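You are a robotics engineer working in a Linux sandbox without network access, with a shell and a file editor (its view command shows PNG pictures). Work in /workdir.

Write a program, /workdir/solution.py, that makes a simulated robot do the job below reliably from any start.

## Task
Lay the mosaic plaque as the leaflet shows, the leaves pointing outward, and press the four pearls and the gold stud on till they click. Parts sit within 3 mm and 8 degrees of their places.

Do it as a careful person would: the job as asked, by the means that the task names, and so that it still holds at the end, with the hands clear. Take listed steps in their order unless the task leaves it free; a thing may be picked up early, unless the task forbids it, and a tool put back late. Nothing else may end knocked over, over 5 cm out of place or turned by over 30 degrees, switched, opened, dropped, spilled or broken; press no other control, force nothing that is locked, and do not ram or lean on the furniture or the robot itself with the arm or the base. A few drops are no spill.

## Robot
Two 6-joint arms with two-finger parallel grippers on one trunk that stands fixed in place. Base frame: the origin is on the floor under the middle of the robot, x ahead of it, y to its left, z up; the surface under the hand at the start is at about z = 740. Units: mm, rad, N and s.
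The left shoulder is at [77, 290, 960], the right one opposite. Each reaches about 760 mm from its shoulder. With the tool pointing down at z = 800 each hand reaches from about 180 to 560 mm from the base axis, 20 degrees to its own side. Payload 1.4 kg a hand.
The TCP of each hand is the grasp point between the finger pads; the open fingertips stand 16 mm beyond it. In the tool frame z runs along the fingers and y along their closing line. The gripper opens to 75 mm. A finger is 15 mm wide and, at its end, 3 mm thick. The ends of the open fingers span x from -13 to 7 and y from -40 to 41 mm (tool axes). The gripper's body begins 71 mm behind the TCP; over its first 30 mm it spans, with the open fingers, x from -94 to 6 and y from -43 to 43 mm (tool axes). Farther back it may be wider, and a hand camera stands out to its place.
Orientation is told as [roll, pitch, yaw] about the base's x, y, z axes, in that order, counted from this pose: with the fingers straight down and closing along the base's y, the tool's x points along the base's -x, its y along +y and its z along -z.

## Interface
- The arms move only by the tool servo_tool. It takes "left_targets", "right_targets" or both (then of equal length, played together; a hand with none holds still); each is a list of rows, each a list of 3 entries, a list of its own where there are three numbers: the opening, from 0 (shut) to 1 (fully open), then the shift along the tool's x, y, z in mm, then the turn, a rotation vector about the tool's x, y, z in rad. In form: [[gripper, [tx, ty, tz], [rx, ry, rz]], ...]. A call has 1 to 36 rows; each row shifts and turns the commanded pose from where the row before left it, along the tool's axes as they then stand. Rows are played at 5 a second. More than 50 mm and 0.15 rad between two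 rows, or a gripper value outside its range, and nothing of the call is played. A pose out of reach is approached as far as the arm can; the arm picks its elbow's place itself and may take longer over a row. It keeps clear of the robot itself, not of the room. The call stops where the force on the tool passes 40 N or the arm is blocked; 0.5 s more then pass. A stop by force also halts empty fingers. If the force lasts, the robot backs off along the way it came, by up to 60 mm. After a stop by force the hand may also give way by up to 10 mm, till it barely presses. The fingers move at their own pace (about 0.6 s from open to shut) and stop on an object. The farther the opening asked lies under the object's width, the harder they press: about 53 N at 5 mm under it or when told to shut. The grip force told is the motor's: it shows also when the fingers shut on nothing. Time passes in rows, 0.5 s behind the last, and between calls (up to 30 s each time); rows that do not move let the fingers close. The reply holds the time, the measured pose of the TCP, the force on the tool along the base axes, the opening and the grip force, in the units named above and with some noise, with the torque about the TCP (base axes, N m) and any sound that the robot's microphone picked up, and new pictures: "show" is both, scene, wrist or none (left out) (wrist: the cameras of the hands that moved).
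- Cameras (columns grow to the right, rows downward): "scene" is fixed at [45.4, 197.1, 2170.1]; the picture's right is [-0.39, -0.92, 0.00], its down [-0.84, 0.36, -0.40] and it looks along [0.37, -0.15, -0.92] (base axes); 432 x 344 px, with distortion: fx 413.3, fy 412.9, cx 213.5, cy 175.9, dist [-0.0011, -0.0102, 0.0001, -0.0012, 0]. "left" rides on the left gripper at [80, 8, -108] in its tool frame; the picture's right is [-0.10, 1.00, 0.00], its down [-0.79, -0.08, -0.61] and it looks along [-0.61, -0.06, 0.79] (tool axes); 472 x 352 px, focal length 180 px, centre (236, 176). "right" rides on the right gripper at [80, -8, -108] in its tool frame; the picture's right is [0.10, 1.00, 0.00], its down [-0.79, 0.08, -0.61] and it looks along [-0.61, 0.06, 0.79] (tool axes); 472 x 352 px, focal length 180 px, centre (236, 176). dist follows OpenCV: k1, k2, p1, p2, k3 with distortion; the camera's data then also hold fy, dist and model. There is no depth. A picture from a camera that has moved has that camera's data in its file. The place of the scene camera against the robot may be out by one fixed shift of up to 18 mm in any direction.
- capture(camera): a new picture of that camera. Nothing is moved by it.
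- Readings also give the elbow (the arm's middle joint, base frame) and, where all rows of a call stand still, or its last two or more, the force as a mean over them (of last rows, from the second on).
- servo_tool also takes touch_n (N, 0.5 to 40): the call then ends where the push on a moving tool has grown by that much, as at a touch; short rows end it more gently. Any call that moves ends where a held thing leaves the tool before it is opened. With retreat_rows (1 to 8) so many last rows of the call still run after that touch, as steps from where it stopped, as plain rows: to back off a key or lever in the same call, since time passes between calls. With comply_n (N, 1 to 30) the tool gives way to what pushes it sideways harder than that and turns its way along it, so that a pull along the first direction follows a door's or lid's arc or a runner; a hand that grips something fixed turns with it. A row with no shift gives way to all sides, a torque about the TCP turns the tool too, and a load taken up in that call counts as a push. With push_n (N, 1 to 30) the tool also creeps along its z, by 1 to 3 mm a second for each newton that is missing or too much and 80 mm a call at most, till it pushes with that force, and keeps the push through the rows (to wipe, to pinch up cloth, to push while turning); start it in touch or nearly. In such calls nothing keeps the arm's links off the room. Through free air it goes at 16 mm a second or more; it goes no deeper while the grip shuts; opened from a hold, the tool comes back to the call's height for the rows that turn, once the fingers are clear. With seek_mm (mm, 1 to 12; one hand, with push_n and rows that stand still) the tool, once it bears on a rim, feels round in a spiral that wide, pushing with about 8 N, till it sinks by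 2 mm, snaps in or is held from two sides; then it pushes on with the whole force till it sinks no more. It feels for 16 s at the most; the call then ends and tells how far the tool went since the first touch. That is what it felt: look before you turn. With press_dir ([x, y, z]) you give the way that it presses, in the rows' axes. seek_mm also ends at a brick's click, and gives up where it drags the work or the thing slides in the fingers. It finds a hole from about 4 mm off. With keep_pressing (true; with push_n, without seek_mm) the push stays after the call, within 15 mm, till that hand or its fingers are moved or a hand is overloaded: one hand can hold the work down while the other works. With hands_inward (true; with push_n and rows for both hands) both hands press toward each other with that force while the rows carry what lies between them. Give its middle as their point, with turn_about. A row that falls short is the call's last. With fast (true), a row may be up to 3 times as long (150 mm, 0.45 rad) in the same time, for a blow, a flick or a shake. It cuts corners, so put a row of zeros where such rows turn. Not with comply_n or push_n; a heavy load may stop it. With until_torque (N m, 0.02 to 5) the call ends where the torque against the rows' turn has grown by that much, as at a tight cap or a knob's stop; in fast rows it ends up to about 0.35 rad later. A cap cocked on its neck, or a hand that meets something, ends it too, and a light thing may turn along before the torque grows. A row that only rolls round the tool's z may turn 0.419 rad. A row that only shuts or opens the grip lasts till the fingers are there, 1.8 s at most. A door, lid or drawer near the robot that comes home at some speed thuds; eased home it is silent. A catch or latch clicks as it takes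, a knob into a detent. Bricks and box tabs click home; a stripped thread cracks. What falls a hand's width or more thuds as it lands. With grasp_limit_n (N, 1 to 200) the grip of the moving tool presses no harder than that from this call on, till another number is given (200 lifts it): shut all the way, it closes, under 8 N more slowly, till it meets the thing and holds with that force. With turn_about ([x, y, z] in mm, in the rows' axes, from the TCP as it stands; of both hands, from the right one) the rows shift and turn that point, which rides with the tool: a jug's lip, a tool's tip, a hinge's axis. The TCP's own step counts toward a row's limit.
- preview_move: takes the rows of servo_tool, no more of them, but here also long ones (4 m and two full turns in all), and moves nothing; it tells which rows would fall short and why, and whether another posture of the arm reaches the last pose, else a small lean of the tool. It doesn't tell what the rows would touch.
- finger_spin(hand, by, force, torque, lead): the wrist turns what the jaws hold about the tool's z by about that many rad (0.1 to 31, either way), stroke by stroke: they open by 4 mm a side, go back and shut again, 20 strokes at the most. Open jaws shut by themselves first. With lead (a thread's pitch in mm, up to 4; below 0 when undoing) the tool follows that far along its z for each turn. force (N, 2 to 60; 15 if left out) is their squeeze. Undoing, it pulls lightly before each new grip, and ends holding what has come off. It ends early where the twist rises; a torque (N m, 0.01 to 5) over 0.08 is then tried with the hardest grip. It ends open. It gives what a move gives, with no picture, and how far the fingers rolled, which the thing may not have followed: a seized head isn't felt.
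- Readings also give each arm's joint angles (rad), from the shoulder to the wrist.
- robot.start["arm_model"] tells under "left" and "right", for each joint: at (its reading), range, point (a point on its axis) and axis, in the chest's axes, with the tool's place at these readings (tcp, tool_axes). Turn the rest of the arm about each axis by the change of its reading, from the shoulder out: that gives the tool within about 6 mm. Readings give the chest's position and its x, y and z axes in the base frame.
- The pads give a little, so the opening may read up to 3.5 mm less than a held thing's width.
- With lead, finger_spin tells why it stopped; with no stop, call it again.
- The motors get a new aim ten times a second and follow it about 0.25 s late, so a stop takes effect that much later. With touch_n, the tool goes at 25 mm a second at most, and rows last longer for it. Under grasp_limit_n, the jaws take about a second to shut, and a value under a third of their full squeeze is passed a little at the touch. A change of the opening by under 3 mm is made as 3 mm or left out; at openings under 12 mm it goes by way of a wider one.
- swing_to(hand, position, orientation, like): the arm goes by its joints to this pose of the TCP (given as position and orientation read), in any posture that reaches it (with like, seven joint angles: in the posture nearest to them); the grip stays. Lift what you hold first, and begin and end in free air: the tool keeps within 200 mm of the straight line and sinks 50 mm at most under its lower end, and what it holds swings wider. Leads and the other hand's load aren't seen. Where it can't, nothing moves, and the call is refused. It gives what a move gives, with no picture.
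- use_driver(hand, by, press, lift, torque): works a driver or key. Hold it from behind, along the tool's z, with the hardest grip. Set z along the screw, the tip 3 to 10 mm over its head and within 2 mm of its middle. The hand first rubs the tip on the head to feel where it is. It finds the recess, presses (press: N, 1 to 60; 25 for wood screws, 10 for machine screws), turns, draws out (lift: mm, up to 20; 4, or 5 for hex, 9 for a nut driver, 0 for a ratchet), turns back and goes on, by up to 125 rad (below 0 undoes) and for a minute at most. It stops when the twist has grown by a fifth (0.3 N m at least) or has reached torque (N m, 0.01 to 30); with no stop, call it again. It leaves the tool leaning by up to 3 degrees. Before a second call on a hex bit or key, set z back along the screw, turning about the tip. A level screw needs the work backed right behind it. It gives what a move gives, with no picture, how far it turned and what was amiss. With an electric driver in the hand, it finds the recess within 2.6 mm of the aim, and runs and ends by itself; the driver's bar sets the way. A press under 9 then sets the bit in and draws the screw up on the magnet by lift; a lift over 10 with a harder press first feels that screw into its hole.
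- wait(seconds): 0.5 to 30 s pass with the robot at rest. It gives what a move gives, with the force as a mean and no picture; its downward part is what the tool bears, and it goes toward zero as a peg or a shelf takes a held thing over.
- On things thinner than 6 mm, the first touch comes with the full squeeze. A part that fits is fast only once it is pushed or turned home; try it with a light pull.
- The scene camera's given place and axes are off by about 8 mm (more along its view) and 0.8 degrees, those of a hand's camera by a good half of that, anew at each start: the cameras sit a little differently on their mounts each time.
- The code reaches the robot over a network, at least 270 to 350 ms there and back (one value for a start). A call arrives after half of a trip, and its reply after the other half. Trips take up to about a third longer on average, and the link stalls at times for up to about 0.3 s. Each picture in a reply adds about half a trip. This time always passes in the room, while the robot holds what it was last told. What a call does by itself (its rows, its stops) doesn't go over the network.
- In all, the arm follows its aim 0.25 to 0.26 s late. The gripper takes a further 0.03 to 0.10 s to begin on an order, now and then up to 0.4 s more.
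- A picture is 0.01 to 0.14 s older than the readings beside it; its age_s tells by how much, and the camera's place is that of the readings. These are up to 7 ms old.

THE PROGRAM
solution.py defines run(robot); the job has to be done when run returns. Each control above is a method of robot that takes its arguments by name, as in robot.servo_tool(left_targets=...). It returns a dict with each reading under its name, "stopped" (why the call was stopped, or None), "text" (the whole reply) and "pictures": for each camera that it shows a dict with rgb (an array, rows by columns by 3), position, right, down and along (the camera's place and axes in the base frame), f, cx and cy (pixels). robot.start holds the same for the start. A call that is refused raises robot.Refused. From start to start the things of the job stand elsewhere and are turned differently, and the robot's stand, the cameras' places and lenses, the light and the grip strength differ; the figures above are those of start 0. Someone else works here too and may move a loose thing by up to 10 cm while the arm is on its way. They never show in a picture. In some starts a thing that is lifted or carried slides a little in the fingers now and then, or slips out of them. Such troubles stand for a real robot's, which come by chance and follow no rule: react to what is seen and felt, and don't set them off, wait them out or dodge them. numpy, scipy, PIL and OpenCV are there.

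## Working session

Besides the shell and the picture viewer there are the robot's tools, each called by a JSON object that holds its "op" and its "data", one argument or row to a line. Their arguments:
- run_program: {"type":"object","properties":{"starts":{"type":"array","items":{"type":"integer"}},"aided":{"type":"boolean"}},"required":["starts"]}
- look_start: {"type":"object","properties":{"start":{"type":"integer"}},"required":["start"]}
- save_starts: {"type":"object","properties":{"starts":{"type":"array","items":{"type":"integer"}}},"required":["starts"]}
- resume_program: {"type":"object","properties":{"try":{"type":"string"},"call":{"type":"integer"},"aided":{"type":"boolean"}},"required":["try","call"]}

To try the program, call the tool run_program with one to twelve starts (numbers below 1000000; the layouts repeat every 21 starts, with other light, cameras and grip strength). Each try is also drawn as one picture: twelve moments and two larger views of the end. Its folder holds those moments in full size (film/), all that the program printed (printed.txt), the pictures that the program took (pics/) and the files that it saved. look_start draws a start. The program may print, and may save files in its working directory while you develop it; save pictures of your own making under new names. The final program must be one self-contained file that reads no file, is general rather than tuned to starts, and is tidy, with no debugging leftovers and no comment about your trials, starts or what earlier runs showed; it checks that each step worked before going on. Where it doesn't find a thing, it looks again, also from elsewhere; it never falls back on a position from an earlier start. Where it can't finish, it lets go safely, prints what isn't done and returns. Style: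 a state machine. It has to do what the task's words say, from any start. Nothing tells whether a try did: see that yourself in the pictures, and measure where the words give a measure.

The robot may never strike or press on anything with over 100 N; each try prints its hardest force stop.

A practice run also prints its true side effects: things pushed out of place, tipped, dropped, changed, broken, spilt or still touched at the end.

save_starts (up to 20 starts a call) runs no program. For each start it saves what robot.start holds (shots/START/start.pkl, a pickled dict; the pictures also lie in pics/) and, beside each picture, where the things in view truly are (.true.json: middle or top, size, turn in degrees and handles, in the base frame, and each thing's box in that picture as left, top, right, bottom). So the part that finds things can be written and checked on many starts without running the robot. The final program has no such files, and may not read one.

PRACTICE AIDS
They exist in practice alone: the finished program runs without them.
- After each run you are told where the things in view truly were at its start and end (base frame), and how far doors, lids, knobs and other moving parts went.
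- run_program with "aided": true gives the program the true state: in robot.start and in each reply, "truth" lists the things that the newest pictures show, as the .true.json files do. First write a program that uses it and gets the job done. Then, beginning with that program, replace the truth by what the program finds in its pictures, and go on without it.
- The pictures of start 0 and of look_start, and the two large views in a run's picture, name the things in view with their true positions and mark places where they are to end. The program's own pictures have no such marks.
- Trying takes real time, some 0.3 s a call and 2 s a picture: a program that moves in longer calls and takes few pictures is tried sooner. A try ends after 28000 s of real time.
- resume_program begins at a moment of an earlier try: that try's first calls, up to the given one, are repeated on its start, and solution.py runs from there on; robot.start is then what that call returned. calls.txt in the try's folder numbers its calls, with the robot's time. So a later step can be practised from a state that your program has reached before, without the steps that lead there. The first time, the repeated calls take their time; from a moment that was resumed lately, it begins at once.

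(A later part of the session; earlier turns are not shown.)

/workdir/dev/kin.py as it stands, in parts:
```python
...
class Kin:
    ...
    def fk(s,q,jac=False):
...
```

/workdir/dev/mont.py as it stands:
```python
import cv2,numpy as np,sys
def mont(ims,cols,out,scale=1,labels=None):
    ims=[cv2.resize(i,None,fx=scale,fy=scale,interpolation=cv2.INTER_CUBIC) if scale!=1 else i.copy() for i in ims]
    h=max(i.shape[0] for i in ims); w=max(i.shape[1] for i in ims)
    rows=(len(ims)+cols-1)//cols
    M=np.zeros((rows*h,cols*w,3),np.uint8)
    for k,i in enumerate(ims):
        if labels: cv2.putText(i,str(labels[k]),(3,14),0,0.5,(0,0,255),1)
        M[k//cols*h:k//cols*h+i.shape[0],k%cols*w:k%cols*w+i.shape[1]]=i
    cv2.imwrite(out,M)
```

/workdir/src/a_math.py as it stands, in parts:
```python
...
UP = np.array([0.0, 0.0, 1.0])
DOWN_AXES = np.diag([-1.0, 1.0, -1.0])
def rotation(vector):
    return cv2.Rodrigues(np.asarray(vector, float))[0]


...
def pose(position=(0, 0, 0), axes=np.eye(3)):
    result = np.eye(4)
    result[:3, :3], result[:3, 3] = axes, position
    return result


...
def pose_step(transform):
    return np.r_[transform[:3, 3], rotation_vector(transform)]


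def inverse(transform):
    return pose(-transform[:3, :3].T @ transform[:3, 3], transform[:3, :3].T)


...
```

View /workdir/start0/pics/000_scene.png

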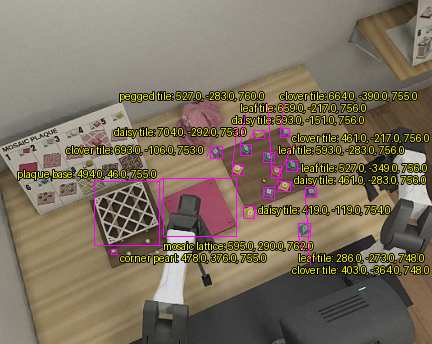

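```bash
cd /workdir && cat > dev/t10.py <<'E'
from common import *
S,L=pickle.load(open('runs/006_start0/log.pkl','rb'))
ims=[];lab=[]
for i in (0,3,8,11,14,22,38,45,52):
    side,p,R,r=L[i]; ims.append(cv2.rotate(r['pictures'][side]['rgb'][:,:,::-1].copy(),cv2.ROTATE_180)); lab.append(f'{i} {np.round(p)}')
mont(ims,3,'v/a.png',1.2,lab)
print(L[0][3]['text'])
print(S['text'][:3000] if 'text' in S else S.keys())
E
python3 dev/t10.py; cat shots/0/pics/*scene*.true.json | head -c 2500; ls shots/0 shots/0/pics
```

```text
t: 6.0
left_position: [608.8, 280.4, 825.7]
left_orientation: [0.002, -0.59, 0.014]
left_ft_force: [0.7, -0.5, 0.3]
left_moment: [0.01, 0.02, 0.05]
left_finger_gap: 75.0
left_finger_force: 0.2
left_joint angles: [0.042, 0.834, 0.0, 1.33, 0.387, 1.604, 0.047]
left_elbow: [275.9, 290.9, 1136.9]
right_position: [299.4, -400.4, 950.9]
right_orientation: [-0.002, 0.005, 0.0]
right_ft_force: [-2.0, -0.2, -0.8]
right_moment: [0.0, 0.02, 0.02]
right_finger_gap: 75.0
right_finger_force: 0.1
right_joint angles: [-0.339, 0.119, 0.0, 1.815, 1.211, 1.574, -0.339]
right_elbow: [107.9, -317.0, 1221.9]
left joints allow a turn about the tool's z of: [2.094, -1.92]
chest position: [0.1, -0.0, 960.1]
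chest axes: [[1.0, 0.0, 0.0], [0.0, 1.0, 0.0], [0.0, 0.0, 1.0]]
t: 0.0
left_position: [300.3, 138.6, 960.7]
left_orientation: [0.005, 0.019, -0.007]
left_ft_force: [0.5, 0.7, 0.6]
left_moment: [0.01, 0.04, -0.01]
left_finger_gap: 75.0
left_finger_force: 0.1
left_joint angles: [0.515, 0.229, 0.0, 1.649, 1.283, 1.567, 0.508]
left_elbow: [130.0, 261.0, 1217.0]
right_position: [250.3, -482.4, 959.5]
right_orientation: [-0.014, 0.002, -0.004]
right_ft_force: [1.1, 0.1, 0.6]
right_moment: [-0.02, -0.02, -0.01]
right_finger_gap: 75.0
right_finger_force: 0.1
right_joint angles: [-0.654, 0.091, 0.0, 1.812, 1.232, 1.583, -0.651]
right_elbow: [94.9, -326.8, 1222.9]
chest position: [0.1, -0.0, 960.1]
chest axes: [[1.0, -0.0004, 0.0], [0.0004, 1.0, 0.0], [0.0, 0.0, 1.0]]
{"time_s": 0.0, "things": [{"name": "plaque base", "centre": [494.0, 46.0, 755.0], "size": [204.0, 204.0, 30.0], "yaw": -89.0, "tilt": 0, "foot_top_z": [740.0, 770.0], "box": [163, 178, 236, 236]}, {"name": "mosaic lattice", "centre": [595.0, 290.0, 762.0], "size": [184.0, 184.0, 5.0], "yaw": -90.0, "tilt": 0, "foot_top_z": [760.0, 765.0], "box": [94, 181, 159, 245]}, {"name": "daisy tile", "centre": [419.0, -119.0, 754.0], "size": [48.0, 48.0, 16.0], "yaw": 130.0, "tilt": 26, "foot_top_z": [732.0, 776.0], "box": [243, 206, 254, 218]}, {"name": "daisy tile", "centre": [461.0, -283.0, 756.0], "size": [48.0, 48.0, 16.0], "yaw": 0.0, "tilt": 0, "foot_top_z": [748.0, 764.0], "box": [278, 181, 290, 191]}, {"name": "daisy tile", "centre": [704.0, -292.0, 753.0], "size": [48.0, 48.0, 16.0], "yaw": 47.0, "tilt": 21, "foot_top_z": [733.0, 773.0], "box": [253, 130, 264, 138]}, {"name": "daisy tile", "centre": [593.0, -151.0, 756.0], "size": [48.0, 48.0, 16.0], "yaw": -7.0, "tilt": 0, "foot_top_z": [748.0, 764.0], "box": [232,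 164, 243, 175]}, {"name": "leaf tile", "centre": [286.0, -273.0, 748.0], "size": [48.0, 48.0, 16.0], "yaw": 44.0, "tilt": 0, "foot_top_z": [740.0, 756.0], "box": [298, 223, 310, 236]}, {"name": "leaf tile", "centre": [527.0, -349.0, 756.0], "size": [48.0, 48.0, 16.0], "yaw": -92.0, "tilt": 0, "foot_top_z": [748.0, 764.0], "box": [286, 160, 297, 171]}, {"name": "leaf tile", "centre": [593.0, -283.0, 756.0], "size": [48.0, 48.0, 16.0], "yaw": -85.0, "tilt": 0, "foot_top_z": [748.0, 764.0], "box": [263, 152, 274, 162]}, {"name": "leaf tile", "centre": [659.0, -217.0, 756.0], "size": [48.0, 48.0, 16.0], "yaw": -95.0, "tilt": 0, "foot_top_z": [748.0, 764.0], "box": [240, 144, 251, 155]}, {"name": "clover tile", "centre": [461.0, -217.0, 756.0], "size": [48.0, 48.0, 16.0], "yaw": -84.0, "tilt": 0, "foot_top_z": [748.0, 764.0], "box": [263, 187, 274, 198]}, {"name": "clover tile", "centre": [403.0, -364.0, 748.0], "size": [48.0, 48.0, 16.0], "yaw": -62.0, "tilt": 0, "foot_top_z": [740.0, 756.0], "box": [305, 187, 316, 197]}, {"name": "clover tile", "centre": [693.0, -106.0, 753.0], "size": [48.0, 48.0, 16.0], "yaw": 46.0, "tilt": 20, "foot_top_z": [734.0, 772.0], "box": [210, 146, 222, 158]}, {"name": "clover tile", "centre": [664.0, -390.0, 755.0], "size": [48.0, 48.0, 16.0], "yaw": 114.0, "tilt": 21, "foot_top_z": [736.0, 773.0], "box": [280, 128, 289, 137]}, {"name": "pegged tile", "centre": [527.0, -283.0, 760.0], "size": [48.0, 48.0, 23.0], "yaw"shots/0:
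pics
start.pkl

shots/0/pics:
000_left.json
000_left.png
000_left.true.json
000_right.json
000_right.png
000_right.true.json
000_scene.json
000_scene.png
000_scene.true.json
```

View /workdir/v/a.png

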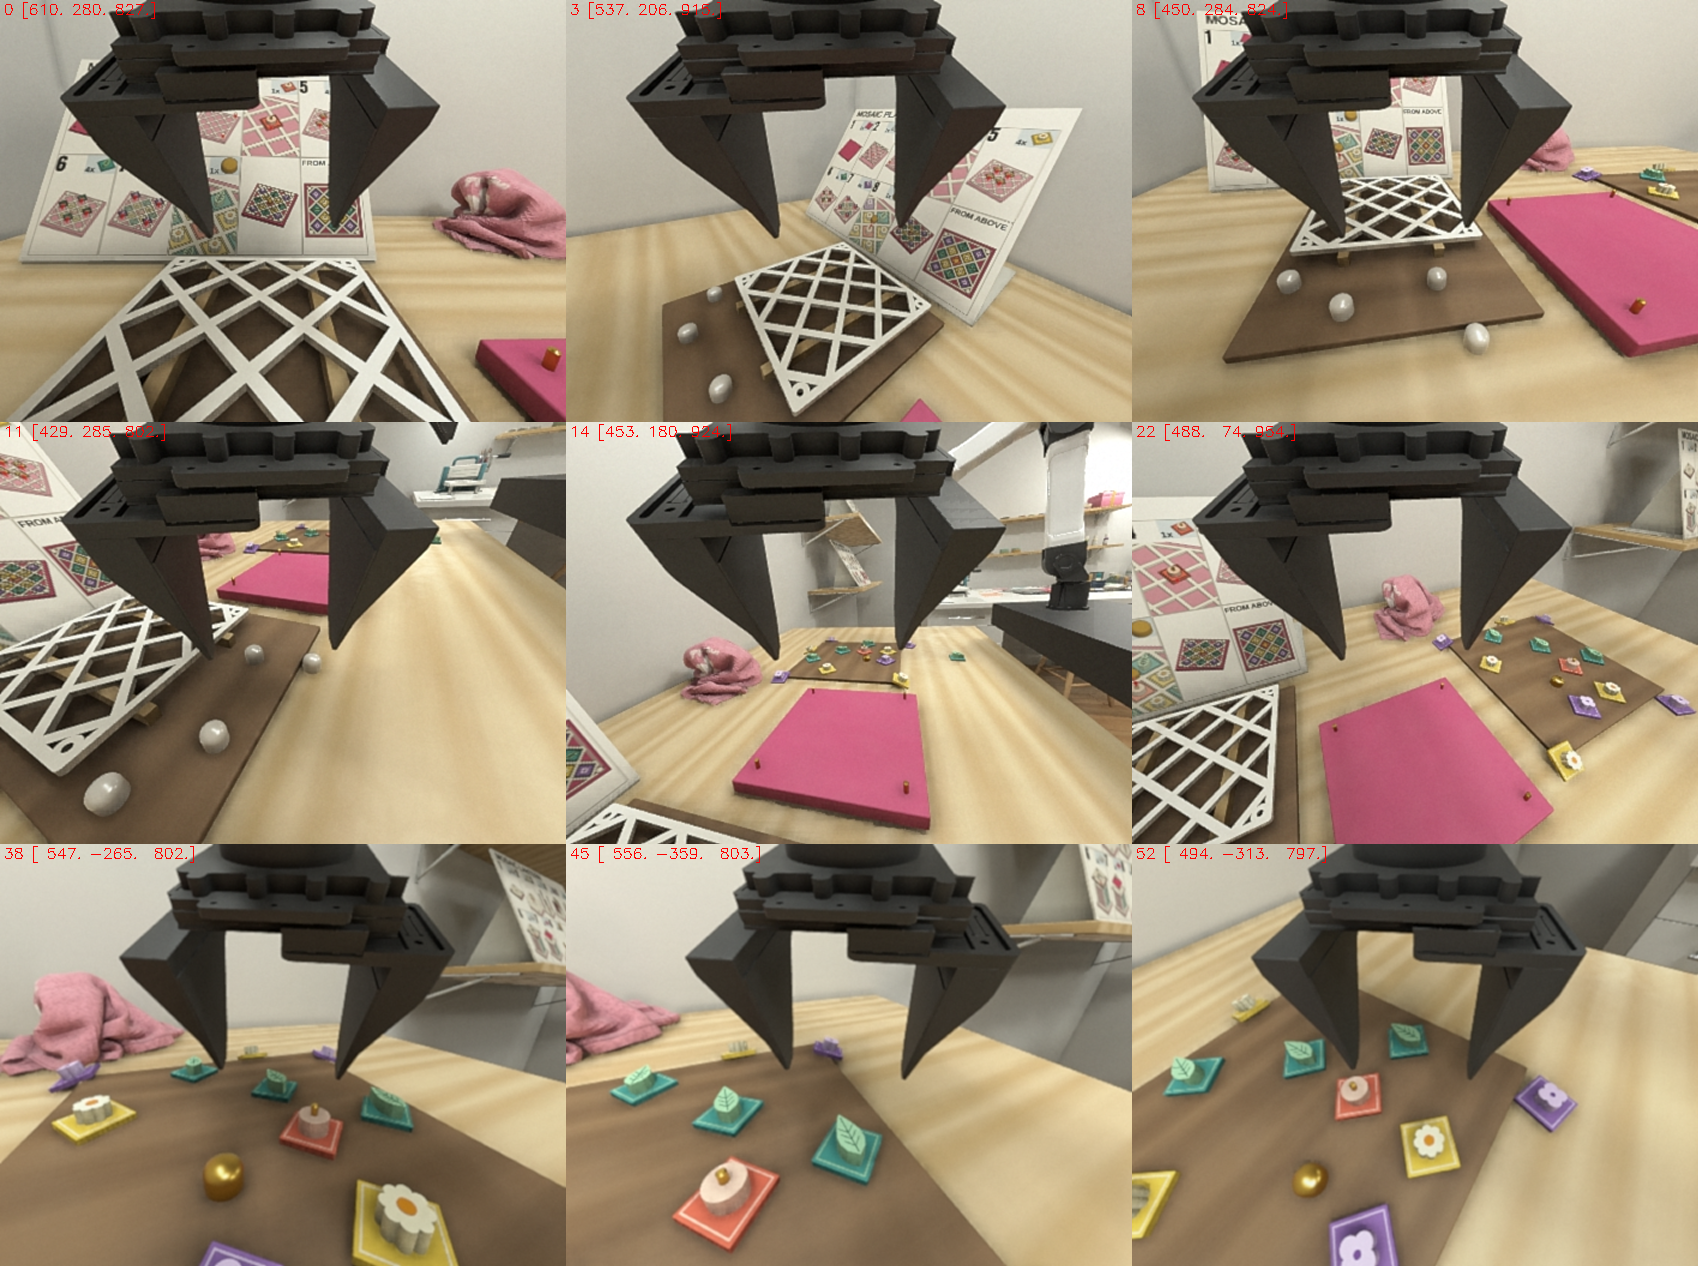

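```bash
cd /workdir && cat > dev/t10.py <<'E'
from common import *
from kin import Kin
np.set_printoptions(precision=4)
for s in (0,7):
  S=pickle.load(open(f'shots/{s}/start.pkl','rb'))
  print([k for k in S], S['chest position'])
  for side in('left','right'):
    K=Kin(S,side); p,R,Jm,P,A=K.fk(np.array([0,0,np.pi/2,0,np.pi/2,0.]),True)
    print(side,K.rng.T); print(np.c_[P,A]); print(p,R)
E
python3 dev/t10.py; cat runs/005_start0/solution.py | tail -40
```

```text
['stopped', 'text', 't', 'left_position', 'left_orientation', 'left_ft_force', 'left_moment', 'left_finger_gap', 'left_finger_force', 'left_joint angles', 'left_elbow', 'right_position', 'right_orientation', 'right_ft_force', 'right_moment', 'right_finger_gap', 'right_finger_force', 'right_joint angles', 'right_elbow', 'chest position', 'chest axes', 'pictures', 'arm_model'] [0.1, -0.0, 960.1]
left [[-2.5831 -1.5359  0.0349 -1.5359  0.0349 -2.0595]
 [ 3.0194  2.0595  3.0543  1.5359  3.1067  2.0595]]
[[  60.      300.      919.1       0.        0.       -1.    ]
 [  80.0192  299.9516  960.        0.        1.        0.    ]
 [  80.0529  299.981  1223.999     0.        1.        0.    ]
 [ 325.0214  299.9843 1283.9865    0.        1.       -0.    ]
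 [ 399.064   300.0074 1323.4584    0.0001   -0.        1.    ]
 [ 434.3419  299.9727 1284.0265   -1.        0.0001    0.0001]]
[ 565.3077  300.0514 1240.0075] [[-0.0001  0.0001  1.    ]
 [ 0.      1.     -0.0001]
 [-1.      0.     -0.0001]]
right [[-2.5831 -1.5359  0.0349 -1.5359  0.0349 -2.0595]
 [ 3.0194  2.0595  3.0543  1.5359  3.1067  2.0595]]
[[  60.     -300.      919.1       0.        0.        1.    ]
 [  80.0412 -300.0066  960.        0.0001    1.        0.    ]
 [  79.9704 -299.9693 1223.9969    0.0001    1.       -0.    ]
 [ 325.012  -300.0341 1283.928     0.0001    1.        0.    ]
 [ 399.0039 -300.0491 1323.4689   -0.0002    0.       -1.    ]
 [ 434.3169 -299.9751 1283.9308    1.        0.       -0.0003]]
[ 565.2152 -300.0179 1239.8853] [[-0.0002 -0.      1.    ]
 [ 0.0001  1.      0.    ]
 [-1.      0.0001 -0.0002]]
['stopped', 'text', 't', 'left_position', 'left_orientation', 'left_ft_force', 'left_moment', 'left_finger_gap', 'left_finger_force', 'left_joint angles', 'left_elbow', 'right_position', 'right_orientation', 'right_ft_force', 'right_moment', 'right_finger_gap', 'right_finger_force', 'right_joint angles', 'right_elbow', 'chest position', 'chest axes', 'pictures', 'arm_model'] [-0.1, -0.2, 959.9]
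left [[-2.5831 -1.5359  0.0349 -1.5359  0.0349 -2.0595]
 [ 3.0194  2.0595  3.0543  1.5359  3.1067  2.0595]]
[[  60.      300.      919.1       0.        0.       -1.    ]
 [  79.9692  300.0106  960.       -0.        1.        0.    ]
 [  80.0314  299.9654 1223.9737   -0.        1.        0.    ]
 [ 325.0661  299.9775 1283.9434   -0.        1.        0.    ]
 [ 399.046   299.9994 1323.3544    0.0001    0.        1.    ]
 [ 434.2742  299.9828 1283.8768   -1.        0.        0.0001]]
[ 565.3198  299.9539 1239.8855] [[-0.0001 -0.      1.    ]
 [-0.      1.      0.    ]
 [-1.     -0.     -0.0001]]
right [[-2.5831 -1.5359  0.0349 -1.5359  0.0349 -2.0595]
 [ 3.0194  2.0595  3.0543  1.5359  3.1067  2.0595]]
[[  60.     -300.      919.1       0.        0.        1.    ]
 [  80.0145 -299.9701  960.       -0.        1.        0.    ]
 [  80.0462 -299.9513 1224.0164   -0.        1.        0.    ]
 [ 325.0482 -299.9375 1283.9648   -0.        1.       -0.    ]
 [ 399.059  -299.9817 1323.4073   -0.       -0.       -1.    ]
 [ 434.3488 -299.9781 1283.9232    1.       -0.       -0.0001]]
[ 565.286  -299.9928 1239.9278] [[-0.0001  0.      1.    ]
 [ 0.0001  1.     -0.    ]
 [-1.      0.0001 -0.0001]]
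        for it in range(60):
            pp,RR,Jm,_,_=s.fk(q,True); e=np.r_[p-pp,200*logR(R@RR.T)]; Jm=Jm*np.array([1,1,1,200,200,200])[:,None]
            if np.linalg.norm(e)<0.01: return q,True
            d=np.linalg.solve(Jm.T@Jm+np.eye(6)*4,Jm.T@e); d*=min(1,0.3/np.abs(d).max()); q=q+d
        return q,False
    def margin(s,q): return np.minimum(q-s.rng[:,0],s.rng[:,1]-q)
class Arm:
    def __init__(s,robot,side):
        s.r=robot; s.side=side; s.K=Kin(robot.start,side); s.take(robot.start); s.cp=s.p.copy(); s.cR=s.R.copy(); s.g=1.0
    def take(s,r):
        s.last=r; s.p=np.array(r[s.side+'_position'],float); s.R=rpy(r[s.side+'_orientation']); s.q=np.array(r[s.side+'_joint angles'])[J]
    def line(s,p,R,step=30,ang=0.12,frm=None):
        p0,R0_=frm or (s.cp,s.cR)
        v=logR(R@R0_.T); n=int(max(1,np.ceil(np.linalg.norm(p-p0)/step),np.ceil(np.linalg.norm(v)/ang)))
        return [(p0+(p-p0)*(i+1)/n, rv(v*(i+1)/n)@R0_) for i in range(n)]
    def play(s,poses,g=None,show='none',**kw):
        g=s.g if g is None else g; rows=[]
        for p,R in poses:
            rows.append([g,list(map(float,s.cR.T@(p-s.cp))),list(map(float,logR(s.cR.T@R)))]); s.cp=np.array(p,float); s.cR=R
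        while rows:
            r=s.r.servo_tool(**{s.side+'_targets':rows[:36]},show=show if len(rows)<=36 else 'none',**kw); rows=rows[36:]
        s.g=g; s.take(r); return r
    def dith(s,p,R,amps,A):
        q,ok=s.K.ik(p,R,s.q); p0,R0_=s.K.fk(q); out=[]
        for a in amps:
            p1,R1=s.K.fk(q+a*A); out.append((p+p1-p0,R1@R0_.T@R))
        return out
def run(robot):
    L=Arm(robot,'left'); K=L.K; rng=np.random.default_rng(0)
    A=np.array([6,16,-20,10,8,8])*1e-3
    alt=lambda n,a0,a1,rep=1:[x for k in range(n) for x in [(-1)**k*(a0+(a1-a0)*k/(n-1))]*rep]+[0]
    pats={'none':[0],'a6':alt(6,1.5,0.4),'a10':alt(10,1.5,0.3),'b10':alt(10,2.5,0.4),'c6':alt(6,1.5,0.4,2),'c10':alt(10,1.3,0.4,2),'d20':alt(20,2,0.2)}
    log=[]
    for it in range(8):
        p=np.array([rng.uniform(380,560),rng.uniform(0,200),830]); R=rpy([0,-rng.uniform(0.3,0.5),rng.uniform(-0.8,0.2)])
        for k,am in pats.items():
            d=rng.normal(size=3); d*=25/np.linalg.norm(d)
            P=L.line(p+d,rv(rng.normal(size=3)*0.04)@R); P+=L.line(p,R,frm=P[-1])+L.dith(p,R,am,A)
            r=L.play(P); q,ok=K.ik(p,R,L.q); log.append((it,k,L.p-p,logR(L.R@R.T),L.q-q,'reach' in r['text']))
    pickle.dump(log,open('log.pkl','wb'))
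```

```bash
cd /workdir && cat > src/d_kin.py <<'E'


# ---------------------------------------------------------------------------
# The arms' geometry; joints run from the shoulder's turn to the wrist's roll
# ---------------------------------------------------------------------------

JOINT_AXES = np.array([(0, 0, 1.0), (0, 1, 0), (0, 1, 0), (0, 1, 0), (0, 0, 1), (1, 0, 0)])
LINKS = np.array([(20, 0, 0.0), (0, 0, 264), (245, 0, 60), (74, 0, 0), (0, 0, 0), (166.3, 0, -44)])
LINK_MASSES = np.array([0, 1.3, 1.2, 0.45, 0.4, 0.6])
TOOL_AXES = np.array([(0, 0, 1.0), (0, 1, 0), (-1, 0, 0)])
JOINT_LOW = np.array([-2.5, -1.535, -1.535, -1.535, -1.535, -2.059])
JOINT_HIGH = np.array([2.5, 2.059, 1.483, 1.535, 1.535, 2.059])
SHOULDERS = {"left": np.array([60.0, 300, 960]), "right": np.array([60.0, -300, 960])}


def arm_chain(side, joints):
    """The tool's pose, the joints' places followed by the tool's, and the joints' axes."""
    turn, points, axes = np.eye(3), [SHOULDERS[side]], []
    for angle, axis, link in zip(joints, JOINT_AXES, LINKS):
        turn = turn @ rotation(axis * angle)
        axes.append(turn @ axis)
        points.append(points[-1] + turn @ link)
    return pose(points[-1], turn @ TOOL_AXES), np.array(points), np.array(axes)


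def tool_at(side, joints):
    return arm_chain(side, joints)[0]


def joints_for(side, tools):
    """The joint angles for one tool pose or many; the elbow is NaN where the arm is too short."""
    axes = tools[..., :3, :3] @ TOOL_AXES.T
    wrist = tools[..., :3, 3] - axes @ LINKS[5] - SHOULDERS[side]
    turn = np.arctan2(wrist[..., 1], wrist[..., 0])
    ahead = np.stack([np.cos(turn), np.sin(turn), 0 * turn], -1)
    across = np.cross(UP, ahead)
    pointing = axes[..., 0]
    swing = np.arcsin(np.clip(np.sum(pointing * across, -1), -1, 1))
    pitch = np.arctan2(-pointing[..., 2], np.sum(pointing * ahead, -1))
    hinge = ahead * np.sin(pitch)[..., None] + UP * np.cos(pitch)[..., None]
    roll = np.arctan2(np.sum(hinge * axes[..., 1], -1), np.sum(hinge * axes[..., 2], -1))
    span = np.hypot(wrist[..., 0], wrist[..., 1]) - LINKS[0, 0] + 1j * wrist[..., 2] - LINKS[3, 0] * np.exp(-1j * pitch)
    upper, fore = LINKS[1:3, 0] + 1j * LINKS[1:3, 2]
    cosine = (np.abs(span) ** 2 - abs(upper) ** 2 - abs(fore) ** 2) / (2 * abs(upper * fore))
    elbow = np.arccos(np.where(np.abs(cosine) <= 1, cosine, np.nan)) - np.angle(upper / fore)
    lift = np.angle((upper + fore * np.exp(-1j * elbow)) * np.conj(span))
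    return np.stack([turn, lift, elbow, pitch - lift - elbow, swing, roll], -1)


def joint_room(joints):
    """The least angle left to any joint's limit or to the stretched elbow; -1 if out of reach."""
    room = np.minimum(joints - JOINT_LOW, JOINT_HIGH - joints).min(-1)
    return np.nan_to_num(np.minimum(room, joints[..., 2] + 1.15), nan=-1.0)


def leaning(lean, heading):
    """Tool axes with level jaws, the fingers leaning forward from straight down along the heading."""
    return rotation(UP * heading) @ rotation((0, -lean, 0)) @ DOWN_AXES


def read_tool(reply, side):
    return pose(reply[side + "_position"], Rotation.from_euler("xyz", reply[side + "_orientation"]).as_matrix() @ DOWN_AXES)
E
cat > dev/t10.py <<'E'
from common import *
exec(open('src/d_kin.py').read())
np.set_printoptions(precision=4)
S,L=pickle.load(open('runs/006_start0/log.pkl','rb'))
for i in (0,3,8,11,14,22,38,45,52):
    side,p,R,r=L[i]; T=read_tool(r,side); q=joints_for(side,T); print(side,q,np.array(r[side+'_joint angles'])[[0,1,3,4,5,6]]-[0,0,np.pi/2,0,np.pi/2,0],abs(tool_at(side,q)-T).max(),joint_room(q))
print(L[0][3]['pictures']['left']['position'],L[0][3]['pictures']['left']['right'],L[0][3]['pictures']['left'].keys())
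E
python3 dev/t10.py
```

```text
left [-0.042   0.8342 -0.24    0.3874  0.0331 -0.0466] [ 0.042   0.834  -0.2408  0.387   0.0332  0.047 ] 2.2737367544323206e-13 0.9099732154879889
left [-0.2831  0.7476 -0.5028  1.1176  0.4866 -1.1445] [ 0.283   0.749  -0.5058  1.121   0.4872  1.145 ] 1.1368683772161603e-13 0.4173725303871496
left [-0.0379  0.4592  0.3277  0.4556 -0.0334  0.0948] [ 0.038   0.461   0.3262  0.457  -0.0348 -0.094 ] 1.1368683772161603e-13 1.0794128857696388
left [-0.0412  0.5184  0.3181  0.6104 -0.2314  1.0734] [ 0.04    0.518   0.3172  0.611  -0.2318 -1.073 ] 1.1102230246251565e-16 0.9245910132055848
left [-0.1674  0.3725  0.0684  0.8467 -0.5547  1.0631] [ 0.168   0.37    0.0712  0.843  -0.5548 -1.061 ] 1.1368683772161603e-13 0.6883211342443372
left [-0.486   0.9404 -1.0319  1.4267  0.0144 -0.0516] [ 0.487   0.941  -1.0318  1.428   0.0142  0.052 ] 3.410605131648481e-13 0.10834534791979622
right [ 0.1447  0.7035  0.0947  0.2756 -0.3514  0.5714] [0.145  0.703  0.0942 0.276  0.3542 0.572 ] 1.1368683772161603e-13 1.1835903454343186
right [-0.0906  0.8201 -0.1745  0.542  -0.1861  0.4302] [-0.091   0.82   -0.1748  0.543   0.1872  0.429 ] 1.1368683772161603e-13 0.9754863201499195
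right [-0.1216  0.9027 -0.308   1.      0.0296  0.944 ] [-0.122   0.902  -0.3068  0.998  -0.0298  0.944 ] 1.1102230246251565e-16 0.5349872861101732
[482.5 286.5 871.2] [0.0642 0.9964 0.0555] dict_keys(['position', 'right', 'down', 'along', 'f', 'cx', 'cy', 'age_s', 'rgb'])
```

```bash
cd /workdir && mkdir -p exp && cat > exp/e1.py <<'E'

import pickle
class Arm:
    def __init__(s,robot,side):
        s.robot=robot; s.side=side; s.take(robot.start); s.command=s.tool.copy(); s.g=1.0
    def take(s,r):
        s.r=r; s.tool=read_tool(r,s.side); s.q=joints_for(s.side,s.tool)
    def play(s,qs,**kw):
        rows=[]
        for q in qs:
            T=tool_at(s.side,q); d=pose_step(inverse(s.command)@T); s.command=T; rows.append([s.g,d[:3].tolist(),d[3:].tolist()])
        s.aim=qs[-1]
        s.take(s.robot.servo_tool(**{s.side+'_targets':rows},show='none',**kw)); 
        if 'reach' in s.r['text'] or s.r['stopped']: print('!!',s.r['stopped'])
    def path(s,q):
        q0=joints_for(s.side,s.command); d=pose_step(inverse(s.command)@tool_at(s.side,q)); n=int(max(np.linalg.norm(d[:3])/25,np.abs(q-q0).max()/0.06))+1
        return [q0+(q-q0)*(k+1)/n for k in range(n)]
def run(robot):
    rng=np.random.default_rng(0); log=[]
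    db=np.array([5,16,22,10,5,6])*1e-3
    for side in ('left','right'):
      A=Arm(robot,side)
      if side=='left': B=Arm(robot,'right'); B.play(B.path(joints_for('right',pose((250,-450,950),leaning(0,0)))))
      for it in range(12):
        while 1:
            r=rng.uniform(380,590); b=rng.uniform(-.6,0)*(1 if side=='left' else -1)
            T=pose(SHOULDERS[side]*[1,1,0]+[r*np.cos(b),r*np.sin(b),840],leaning(rng.uniform(.1,.55),b+rng.uniform(-.8,.8)))
            goal=joints_for(side,T); low=joints_for(side,pose((0,0,-8))@T)
            if joint_room(goal)>.15: break
        s=np.sign(low-goal); rec=[]
        A.play(A.path(goal-s*db*2.5)+[goal-s*db*2.5]+[goal-s*db,goal+s*db*.3]); rec.append((A.aim,A.q))
        if it%2: robot.wait(seconds=1); A.take(robot.wait(seconds=.5))
        rec.append((A.aim,A.q))
        for k in range(3):
            A.play([A.aim+np.where((goal-A.q)*s>0,goal-A.q,0)]); rec.append((A.aim,A.q))
        a=A.aim; A.play([a+(low-goal)*k/3 for k in (1,2,3)]); rec.append((A.aim,A.q))
        log.append((side,goal,low,s,rec))
      A.play(A.path(joints_for(side,pose((250,450 if side=='left' else -450,950),leaning(0,0)))))
    pickle.dump(log,open('log.pkl','wb'))
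E
cat src/a_math.py src/d_kin.py exp/e1.py > solution.py
```

```text
(no output)
```

{"op": "run_program", "data": {
  "starts": [0,3]
}}

```text
start 0: the program ran to its end; ended at 250 s after 147 calls; force stops 0; side effects: none; picture: runs/008_start0/film.png
truly, at the start (base frame, mm): plaque base middle [494.0, 46.0, 755.0], turned -89.0 degrees; mosaic lattice middle [595.0, 290.0, 762.0], turned -90.0 degrees; daisy tile middle [419.0, -119.0, 754.0], turned 130.0 degrees; daisy tile middle [461.0, -283.0, 756.0], turned 0.0 degrees; daisy tile middle [704.0, -292.0, 753.0], turned 47.0 degrees; daisy tile middle [593.0, -151.0, 756.0], turned -7.0 degrees; leaf tile middle [286.0, -273.0, 748.0], turned 44.0 degrees; leaf tile middle [527.0, -349.0, 756.0], turned -92.0 degrees; leaf tile middle [593.0, -283.0, 756.0], turned -85.0 degrees; leaf tile middle [659.0, -217.0, 756.0], turned -95.0 degrees; clover tile middle [461.0, -217.0, 756.0], turned -84.0 degrees; clover tile middle [403.0, -364.0, 748.0], turned -62.0 degrees; clover tile middle [693.0, -106.0, 753.0], turned 46.0 degrees; clover tile middle [664.0, -390.0, 755.0], turned 114.0 degrees; pegged tile middle [527.0, -283.0, 760.0], turned -91.0 degrees; corner pearl middle [478.0, 376.0, 755.0], turned 25.0 degrees
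truly, at the end (base frame, mm): plaque base middle [494.0, 46.0, 755.0], turned -89.0 degrees; mosaic lattice middle [595.0, 290.0, 762.0], turned -90.0 degrees; daisy tile middle [419.0, -119.0, 754.0], turned 130.0 degrees; daisy tile middle [461.0, -283.0, 756.0], turned 0.0 degrees; daisy tile middle [704.0, -292.0, 753.0], turned 47.0 degrees; daisy tile middle [593.0, -151.0, 756.0], turned -7.0 degrees; leaf tile middle [286.0, -273.0, 748.0], turned 44.0 degrees; leaf tile middle [527.0, -349.0, 756.0], turned -92.0 degrees; leaf tile middle [593.0, -283.0, 756.0], turned -85.0 degrees; leaf tile middle [659.0, -217.0, 756.0], turned -95.0 degrees; clover tile middle [461.0, -217.0, 756.0], turned -84.0 degrees; clover tile middle [403.0, -364.0, 748.0], turned -62.0 degrees; clover tile middle [693.0, -106.0, 753.0], turned 46.0 degrees; clover tile middle [664.0, -390.0, 755.0], turned 114.0 degrees; pegged tile middle [527.0, -283.0, 760.0], turned -91.0 degrees; corner pearl middle [478.0, 376.0, 755.0], turned 25.0 degrees

start 3: the program crashed; ended at 135 s after 76 calls; force stops 0; side effects: none; picture: runs/008_start3/film.png
truly, at the start (base frame, mm): plaque base middle [444.0, 200.0, 755.0], turned -87.0 degrees; mosaic lattice middle [545.0, 440.0, 762.0], turned -90.0 degrees; daisy tile middle [477.0, -67.0, 756.0], turned 7.0 degrees; daisy tile middle [293.0, -147.0, 748.0], turned 170.0 degrees; daisy tile middle [536.0, -221.0, 756.0], turned -9.0 degrees; daisy tile middle [564.0, 33.0, 756.0], turned -103.0 degrees; leaf tile middle [411.0, -1.0, 756.0], turned -178.0 degrees; leaf tile middle [651.0, -210.0, 754.0], turned -133.0 degrees; leaf tile middle [543.0, -133.0, 756.0], turned -85.0 degrees; leaf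 tile middle [609.0, -67.0, 756.0], turned -95.0 degrees; clover tile middle [261.0, 30.0, 748.0], turned 101.0 degrees; clover tile middle [366.0, -224.0, 754.0], turned -165.0 degrees; clover tile middle [477.0, -1.0, 756.0], turned -84.0 degrees; clover tile middle [543.0, -67.0, 756.0], turned 180.0 degrees; pegged tile middle [477.0, -133.0, 760.0], turned -91.0 degrees; corner pearl middle [406.0, 502.0, 755.0], turned 121.0 degrees
truly, at the end (base frame, mm): plaque base middle [444.0, 200.0, 755.0], turned -87.0 degrees; mosaic lattice middle [545.0, 440.0, 762.0], turned -90.0 degrees; daisy tile middle [477.0, -67.0, 756.0], turned 7.0 degrees; daisy tile middle [293.0, -147.0, 748.0], turned 170.0 degrees; daisy tile middle [536.0, -221.0, 756.0], turned -9.0 degrees; daisy tile middle [564.0, 33.0, 756.0], turned -103.0 degrees; leaf tile middle [411.0, -1.0, 756.0], turned -178.0 degrees; leaf tile middle [651.0, -210.0, 754.0], turned -133.0 degrees; leaf tile middle [543.0, -133.0, 756.0], turned -85.0 degrees; leaf tile middle [609.0, -67.0, 756.0], turned -95.0 degrees; clover tile middle [261.0, 30.0, 748.0], turned 101.0 degrees; clover tile middle [366.0, -224.0, 754.0], turned -165.0 degrees; clover tile middle [477.0, -1.0, 756.0], turned -84.0 degrees; clover tile middle [543.0, -67.0, 756.0], turned 180.0 degrees; pegged tile middle [477.0, -133.0, 760.0], turned -91.0 degrees; corner pearl middle [406.0, 502.0, 755.0], turned 121.0 degrees
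Traceback (most recent call last):
  File "solution.py", line 162, in run
    A.play([A.aim+np.where((goal-A.q)*s>0,goal-A.q,0)]); rec.append((A.aim,A.q))
    ~~~~~~^^^^^^^^^^^^^^^^^^^^^^^^^^^^^^^^^^^^^^^^^^^^^
  File "solution.py", line 140, in play
    s.take(s.robot.servo_tool(**{s.side+'_targets':rows},show='none',**kw));
           ~~~~~~~~~~~~~~~~~~^^^^^^^^^^^^^^^^^^^^^^^^^^^^^^^^^^^^^^^^^^^^^
Refused: row 1 steps farther than a row can; nothing moved
```

```bash
cd /workdir && head -c 600 runs/008_start3/printed.txt; tail -4 runs/008_start3/calls.txt | cut -c1-300; cat > dev/t10.py <<'E'
from common import *
exec(open('src/d_kin.py').read())
np.set_printoptions(precision=1)
for side,goal,low,s,rec in pickle.load(open(sys.argv[1],'rb')):
    print(side[0],s.astype(int),'db',(rec[0][0]-rec[0][1])*s*1e3,'e0',(rec[1][1]-goal)*s*1e3,'e1',(rec[2][1]-goal)*s*1e3,'e2',(rec[3][1]-goal)*s*1e3,'|',*[tool_at(side,rec[k][1])[:3,3]-tool_at(side,goal if k<5 else low)[:3,3] for k in (2,3,5)])
E
python3 dev/t10.py runs/008_start0/log.pkl
```

```text
Traceback (most recent call last):
  File "solution.py", line 162, in run
    A.play([A.aim+np.where((goal-A.q)*s>0,goal-A.q,0)]); rec.append((A.aim,A.q))
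    ~~~~~~^^^^^^^^^^^^^^^^^^^^^^^^^^^^^^^^^^^^^^^^^^^^^
  File "solution.py", line 140, in play
    s.take(s.robot.servo_tool(**{s.side+'_targets':rows},show='none',**kw));
73 125.9 s servo_tool
74 129.8 s servo_tool
75 134.7 s servo_tool
l [ 0  1  1 -1  0  0] db [  0.   17.4 -27.3 -18.   -0.    0. ] e0 [ -0.  -12.6  33.9  21.    0.   -0. ] e1 [-0.   7.1 22.9 11.5  0.  -0. ] e2 [-0.   7.3 22.2 10.8  0.  -0. ] | [ -3.7  -0.8 -10. ] [-3.7 -1.1 -9.9] [-2.6 -0.2 -8.4]
l [ 0  1  1 -1  0  0] db [ 0.   3.5  9.9  5.6 -0.   0. ] e0 [-0.   0.1 -0.1 -0.2  0.  -0. ] e1 [-0.   0.6 -0.   0.3  0.  -0. ] e2 [-0.   2.8 -4.2 -4.9  0.  -0. ] | [-0.1  0.1 -0.4] [-0.3 -0.4 -0.5] [-2.2 -0.1 -1.1]
l [ 0  1  1 -1  0  0] db [  0.   23.  -27.2 -17.6   0.   -0. ] e0 [ -0.  -18.2  33.8  20.6  -0.    0. ] e1 [-0.   8.8 29.  15.3  0.   0. ] e2 [-0.   9.2 27.1 13.9  0.   0. ] | [ -3.9   2.2 -12.7] [ -3.8   2.2 -12.5] [ -3.5   1.2 -10.2]
l [ 0  1  1 -1  0  0] db [ 0.  10.1 -7.9  0.  -0.  -0. ] e0 [-0.  -4.  13.1  0.6  0.   0. ] e1 [ 0.  -2.8 12.2  1.3  0.   0. ] e2 [ 0.   4.7 12.3  1.7  0.   0. ] | [-2.9  2.7 -2.2] [-3.8  2.9 -4.9] [-2.   2.2 -3.5]
l [ 0  1  1 -1  0  0] db [ 0.   7.5  0.5  5.2 -0.   0. ] e0 [-0.  -2.7  6.1 -2.2  0.  -0. ] e1 [-0.  -1.3  6.  -2.5  0.  -0. ] e2 [-0.   0.8  2.9 -0.7  0.  -0. ] | [-2.6 -0.5 -1.2] [-1.5 -0.9 -1.2] [-0.3 -0.9 -0.6]
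l [ 0  1  1 -1  0  0] db [-0.   5.  -4.8 -3.3  0.  -0. ] e0 [ 0.  -0.7 12.1  6.4  0.   0. ] e1 [ 0.  -0.7 12.1  6.4  0.   0. ] e2 [-0.  -1.1 13.5  7.6  0.   0. ] | [-1.8  0.6 -2.9] [-2.   0.2 -3.1] [-0.5  0.3 -0.8]
l [ 0  1  1 -1  0  0] db [-0.   5.5  1.6  3.9 -0.  -0. ] e0 [ 0.  -0.7  5.  -0.9  0.   0. ] e1 [ 0.  -1.1  5.7 -0.7  0.   0. ] e2 [ 0.  -0.9  5.9 -0.3  0.   0. ] | [-1.8  1.6 -1.1] [-1.8  1.6 -1.2] [-0.9  0.8 -1.4]
l [ 0  1  1 -1  0  0] db [ 0.  11.3 -4.2 -1.7 -0.  -0. ] e0 [-0.  -6.3  9.5  3.7  0.   0. ] e1 [-0.   4.8  9.7  5.1  0.   0. ] e2 [-0.   4.6  9.6  4.8  0.   0. ] | [-2.7 -0.2 -4.8] [-2.7 -0.1 -4.7] [-1.7  0.  -4. ]
l [ 0  1  1 -1  0  0] db [ 0.   4.5 -1.2 -0.9 -0.   0. ] e0 [-0.   0.3  7.8  3.9  0.  -0. ] e1 [-0.   0.6  6.3  2.3  0.  -0. ] e2 [-0.   0.6  6.3  2.3  0.  -0. ] | [-1.7 -0.3 -2. ] [-1.7 -0.3 -2. ] [-2.3  0.2  0. ]
l [ 0  1  1 -1  0  0] db [-0.  12.9 -9.5 -6.4  0.  -0. ] e0 [ 0.  -5.3 16.   9.7 -0.   0. ] e1 [ 0.  -3.7 16.8 14.1 -0.   0. ] e2 [-0.  13.3  4.2  3.8  0.   0. ] | [-1.2  0.3 -2.5] [-2.   0.1 -6.9] [-1.2  0.2 -3.1]
l [ 0  1  1 -1  0  0] db [-0.   0.1 -0.5 -4.1  0.  -0. ] e0 [ 0.   4.7  7.1  7.1 -0.   0. ] e1 [0.  6.7 6.4 6.7 0.  0. ] e2 [0.  6.7 6.4 6.7 0.  0. ] | [-1.3  1.6 -3.9] [-1.3  1.6 -3.9] [-0.3 -0.  -1.7]
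l [ 0  1  1 -1  0  0] db [-0.   3.5  4.2  0.6  0.  -0. ] e0 [ 0.   6.7 -2.5 -2.7 -0.   0. ] e1 [ 0.   5.9 -1.1 -0.6 -0.   0. ] e2 [ 0.   6.  -0.9 -0.4 -0.   0. ] | [-0.5 -0.  -2.4] [-0.5 -0.  -2.5] [-0.8  1.1 -1.5]
r [ 0  1  1 -1  0  0] db [ -0.  -65.5 118.3  35.3  -0.   -0. ] e0 [   0.    70.3 -111.7  -32.3    0.     0. ] e1 [ 0.  77.1 -5.5 -3.7  0.   0. ] e2 [ 0.  78.9  5.7  0.4  0.   0. ] | [-23.5  21.3 -32.6] [-26.3  20.7 -35.9] [-28.3  21.1 -35. ]
r [ 0  1  1 -1  0  0] db [ -0.  -26.6  39.1  -6.3  -0.   -0. ] e0 [  0.   32.7 -29.   10.4   0.    0. ] e1 [ 0.  32.8  4.3 12.5 -0.   0. ] e2 [ 0.  33.7  3.6 11.4  0.   0. ] | [-12.8  33.8 -14.8] [-12.9  33.7 -15. ] [-10.7  33.3 -11.2]
r [ 0  1  1 -1  0  0] db [ -0.  -52.3  75.4  -4.3   0.   -0. ] e0 [  0.   57.1 -68.8   7.3  -0.    0. ] e1 [  0.   57.2 -11.7  -4.   -0.    0. ] e2 [ 0.  58.2  1.1  1.6 -0.   0. ] | [-20.4  20.6 -21.8] [-23.6  19.6 -25.4] [-25.2  19.9 -23.6]
r [ 0  1  1 -1  0  0] db [-0.  -9.4  2.9 -9.7  0.  -0. ] e0 [ 0.  14.   3.8 12.6 -0.   0. ] e1 [ 0.  13.7  4.6 13.1 -0.   0. ] e2 [ 0.  13.7  4.6 13.1 -0.   0. ] | [-1.9 36.4 -7. ] [-1.9 36.4 -7. ] [-1.5 35.9 -5. ]
r [ 0  1  1 -1  0  0] db [ -0.   -9.7   0.7 -13.9   0.   -0. ] e0 [ 0.  14.5  5.9 16.9 -0.   0. ] e1 [ 0.  14.3  5.9 16.8 -0.   0. ] e2 [ 0.  13.9  6.6 17.1 -0.   0. ] | [-0.8 35.  -7.4] [-0.9 35.  -7.4] [-2.1 35.6 -6.9]
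r [ 0  1  1 -1  0  0] db [ -0.  -63.  128.9  45.2   0.   -0. ] e0 [   0.    72.1 -127.3  -46.5   -0.     0. ] e1 [ 0.  56.6 54.9 38.  -0.   0. ] e2 [ 0.  56.9 53.8 32.8 -0.   0. ] | [-25.   28.8 -43.2] [-25.5  27.3 -43.1] [-23.5  28.3 -37.5]
r [ 0  1  1 -1  0  0] db [ -0.   -0.5  -9.9 -44.3   0.   -0. ] e0 [ 0.   5.3 16.5 47.3 -0.   0. ] e1 [ 0.   5.5 16.5 47.3 -0.   0. ] e2 [ 0.   5.6 16.7 47.6 -0.   0. ] | [-3.7 35.1 -5.2] [-3.7 35.1 -5.3] [-4.5 35.9 -5.8]
r [ 0  1  1 -1  0  0] db [ -0.   -8.3 -11.7 -65.2   0.   -0. ] e0 [ 0.  12.9 19.1 68.6 -0.   0. ] e1 [ 0.  12.9 19.1 68.6 -0.   0. ] e2 [ 0.  12.9 19.1 68.6 -0.   0. ] | [-2.3 35.6 -6.8] [-2.3 35.6 -6.8] [-2.6 34.8 -5.3]
r [ 0  1  1 -1  0  0] db [ -0.    0.8 -22.2 -62.4   0.   -0. ] e0 [ 0.   4.  28.8 65.4 -0.   0. ] e1 [ 0.   4.8 29.6 66.4 -0.   0. ] e2 [ 0.   4.8 29.6 66.4 -0.   0. ] | [-3.3 35.2 -6.4] [-3.3 35.2 -6.4] [-1.8 34.9 -7. ]
r [ 0  1  1 -1  0  0] db [ -0.   -5.9 -18.  -55.4   0.   -0. ] e0 [ 0.  10.6 24.6 58.1 -0.   0. ] e1 [ 0.  10.3 25.1 58.2 -0.   0. ] e2 [ 0.  10.5 25.3 58.6 -0.   0. ] | [-0.8 36.5 -7.7] [-0.8 36.5 -7.8] [-1.7 36.8 -6.3]
r [ 0  1  1 -1  0  0] db [ -0.  -40.   57.9 -14.9   0.   -0. ] e0 [  0.   44.8 -51.3  17.9  -0.    0. ] e1 [ 0.  45.2  5.3 18.  -0.   0. ] e2 [ 0.  44.4  5.  17.8 -0.   0. ] | [-20.4  27.1 -21.5] [-20.   26.7 -21.1] [-18.4  28.3 -17.7]
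r [ 0  1  1 -1  0  0] db [ -0.  -28.4  37.1 -16.5   0.   -0. ] e0 [  0.   32.6 -27.3  22.1  -0.    0. ] e1 [ 0.  34.1 -1.8 23.3 -0.   0. ] e2 [ 0.  35.3  3.9 25.8 -0.   0. ] | [-10.6  32.6 -13.2] [-12.2  32.6 -15.1] [-12.4  32.2 -12.5]
```

```bash
cd /workdir && python3 - <<'E'
s=open('exp/e1.py').read()
s=s[:s.index('def run(robot)')]+'''def run(robot):
    log=[]
    db=np.array([5,16,22,-10,5,6])*1e-3
    arms={s:Arm(robot,s) for s in('left','right')}
    for side,A in arms.items(): A.play(A.path(joints_for(side,pose((280,400 if side=='left' else -400,950),leaning(0,0)))))
    for side,A in arms.items():
      for r,lean,off in [(400,.1,0),(480,.35,.6),(560,.35,0)]:
        b=-.3*(1 if side=='left' else -1)
        T=pose(SHOULDERS[side]*[1,1,0]+[r*np.cos(b),r*np.sin(b),850],leaning(lean,b+off)); goal=joints_for(side,T); rec=[]
        A.play(A.path(goal-db*5)+[goal-db*5]*3)
        for a in [-5,-4,-3,-2,-1,0,1,1.2,1.4,1.6,1.8,2,3,2.5,2,1.5,1,.5,0,-.5,-1,-1.2,-1.4,-1.6,-2]:
            A.play([goal+db*a]); rec.append((a,(A.q-goal)*np.sign(db)*1e3,A.r[side+'_ft_force']))
        log.append((side,goal,rec))
      A.play(A.path(joints_for(side,pose((280,400 if side=='left' else -400,950),leaning(0,0)))))
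    pickle.dump(log,open('log.pkl','wb'))
'''
open('exp/e2.py','w').write(s)
E
cat src/a_math.py src/d_kin.py exp/e2.py > solution.py
```

```text
(no output)
```

{"op": "run_program", "data": {
  "starts": [3]
}}

```text
start 3: the program ran to its end; ended at 204 s after 160 calls; force stops 0; side effects: none; picture: runs/009_start3/film.png
truly, at the start (base frame, mm): plaque base middle [444.0, 200.0, 755.0], turned -87.0 degrees; mosaic lattice middle [545.0, 440.0, 762.0], turned -90.0 degrees; daisy tile middle [477.0, -67.0, 756.0], turned 7.0 degrees; daisy tile middle [293.0, -147.0, 748.0], turned 170.0 degrees; daisy tile middle [536.0, -221.0, 756.0], turned -9.0 degrees; daisy tile middle [564.0, 33.0, 756.0], turned -103.0 degrees; leaf tile middle [411.0, -1.0, 756.0], turned -178.0 degrees; leaf tile middle [651.0, -210.0, 754.0], turned -133.0 degrees; leaf tile middle [543.0, -133.0, 756.0], turned -85.0 degrees; leaf tile middle [609.0, -67.0, 756.0], turned -95.0 degrees; clover tile middle [261.0, 30.0, 748.0], turned 101.0 degrees; clover tile middle [366.0, -224.0, 754.0], turned -165.0 degrees; clover tile middle [477.0, -1.0, 756.0], turned -84.0 degrees; clover tile middle [543.0, -67.0, 756.0], turned 180.0 degrees; pegged tile middle [477.0, -133.0, 760.0], turned -91.0 degrees; corner pearl middle [406.0, 502.0, 755.0], turned 121.0 degrees
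truly, at the end (base frame, mm): plaque base middle [444.0, 200.0, 755.0], turned -87.0 degrees; mosaic lattice middle [545.0, 440.0, 762.0], turned -90.0 degrees; daisy tile middle [477.0, -67.0, 756.0], turned 7.0 degrees; daisy tile middle [293.0, -147.0, 748.0], turned 170.0 degrees; daisy tile middle [536.0, -221.0, 756.0], turned -9.0 degrees; daisy tile middle [564.0, 33.0, 756.0], turned -103.0 degrees; leaf tile middle [411.0, -1.0, 756.0], turned -178.0 degrees; leaf tile middle [651.0, -210.0, 754.0], turned -133.0 degrees; leaf tile middle [543.0, -133.0, 756.0], turned -85.0 degrees; leaf tile middle [609.0, -67.0, 756.0], turned -95.0 degrees; clover tile middle [261.0, 30.0, 748.0], turned 101.0 degrees; clover tile middle [366.0, -224.0, 754.0], turned -165.0 degrees; clover tile middle [477.0, -1.0, 756.0], turned -84.0 degrees; clover tile middle [543.0, -67.0, 756.0], turned 180.0 degrees; pegged tile middle [477.0, -133.0, 760.0], turned -91.0 degrees; corner pearl middle [406.0, 502.0, 755.0], turned 121.0 degrees
```

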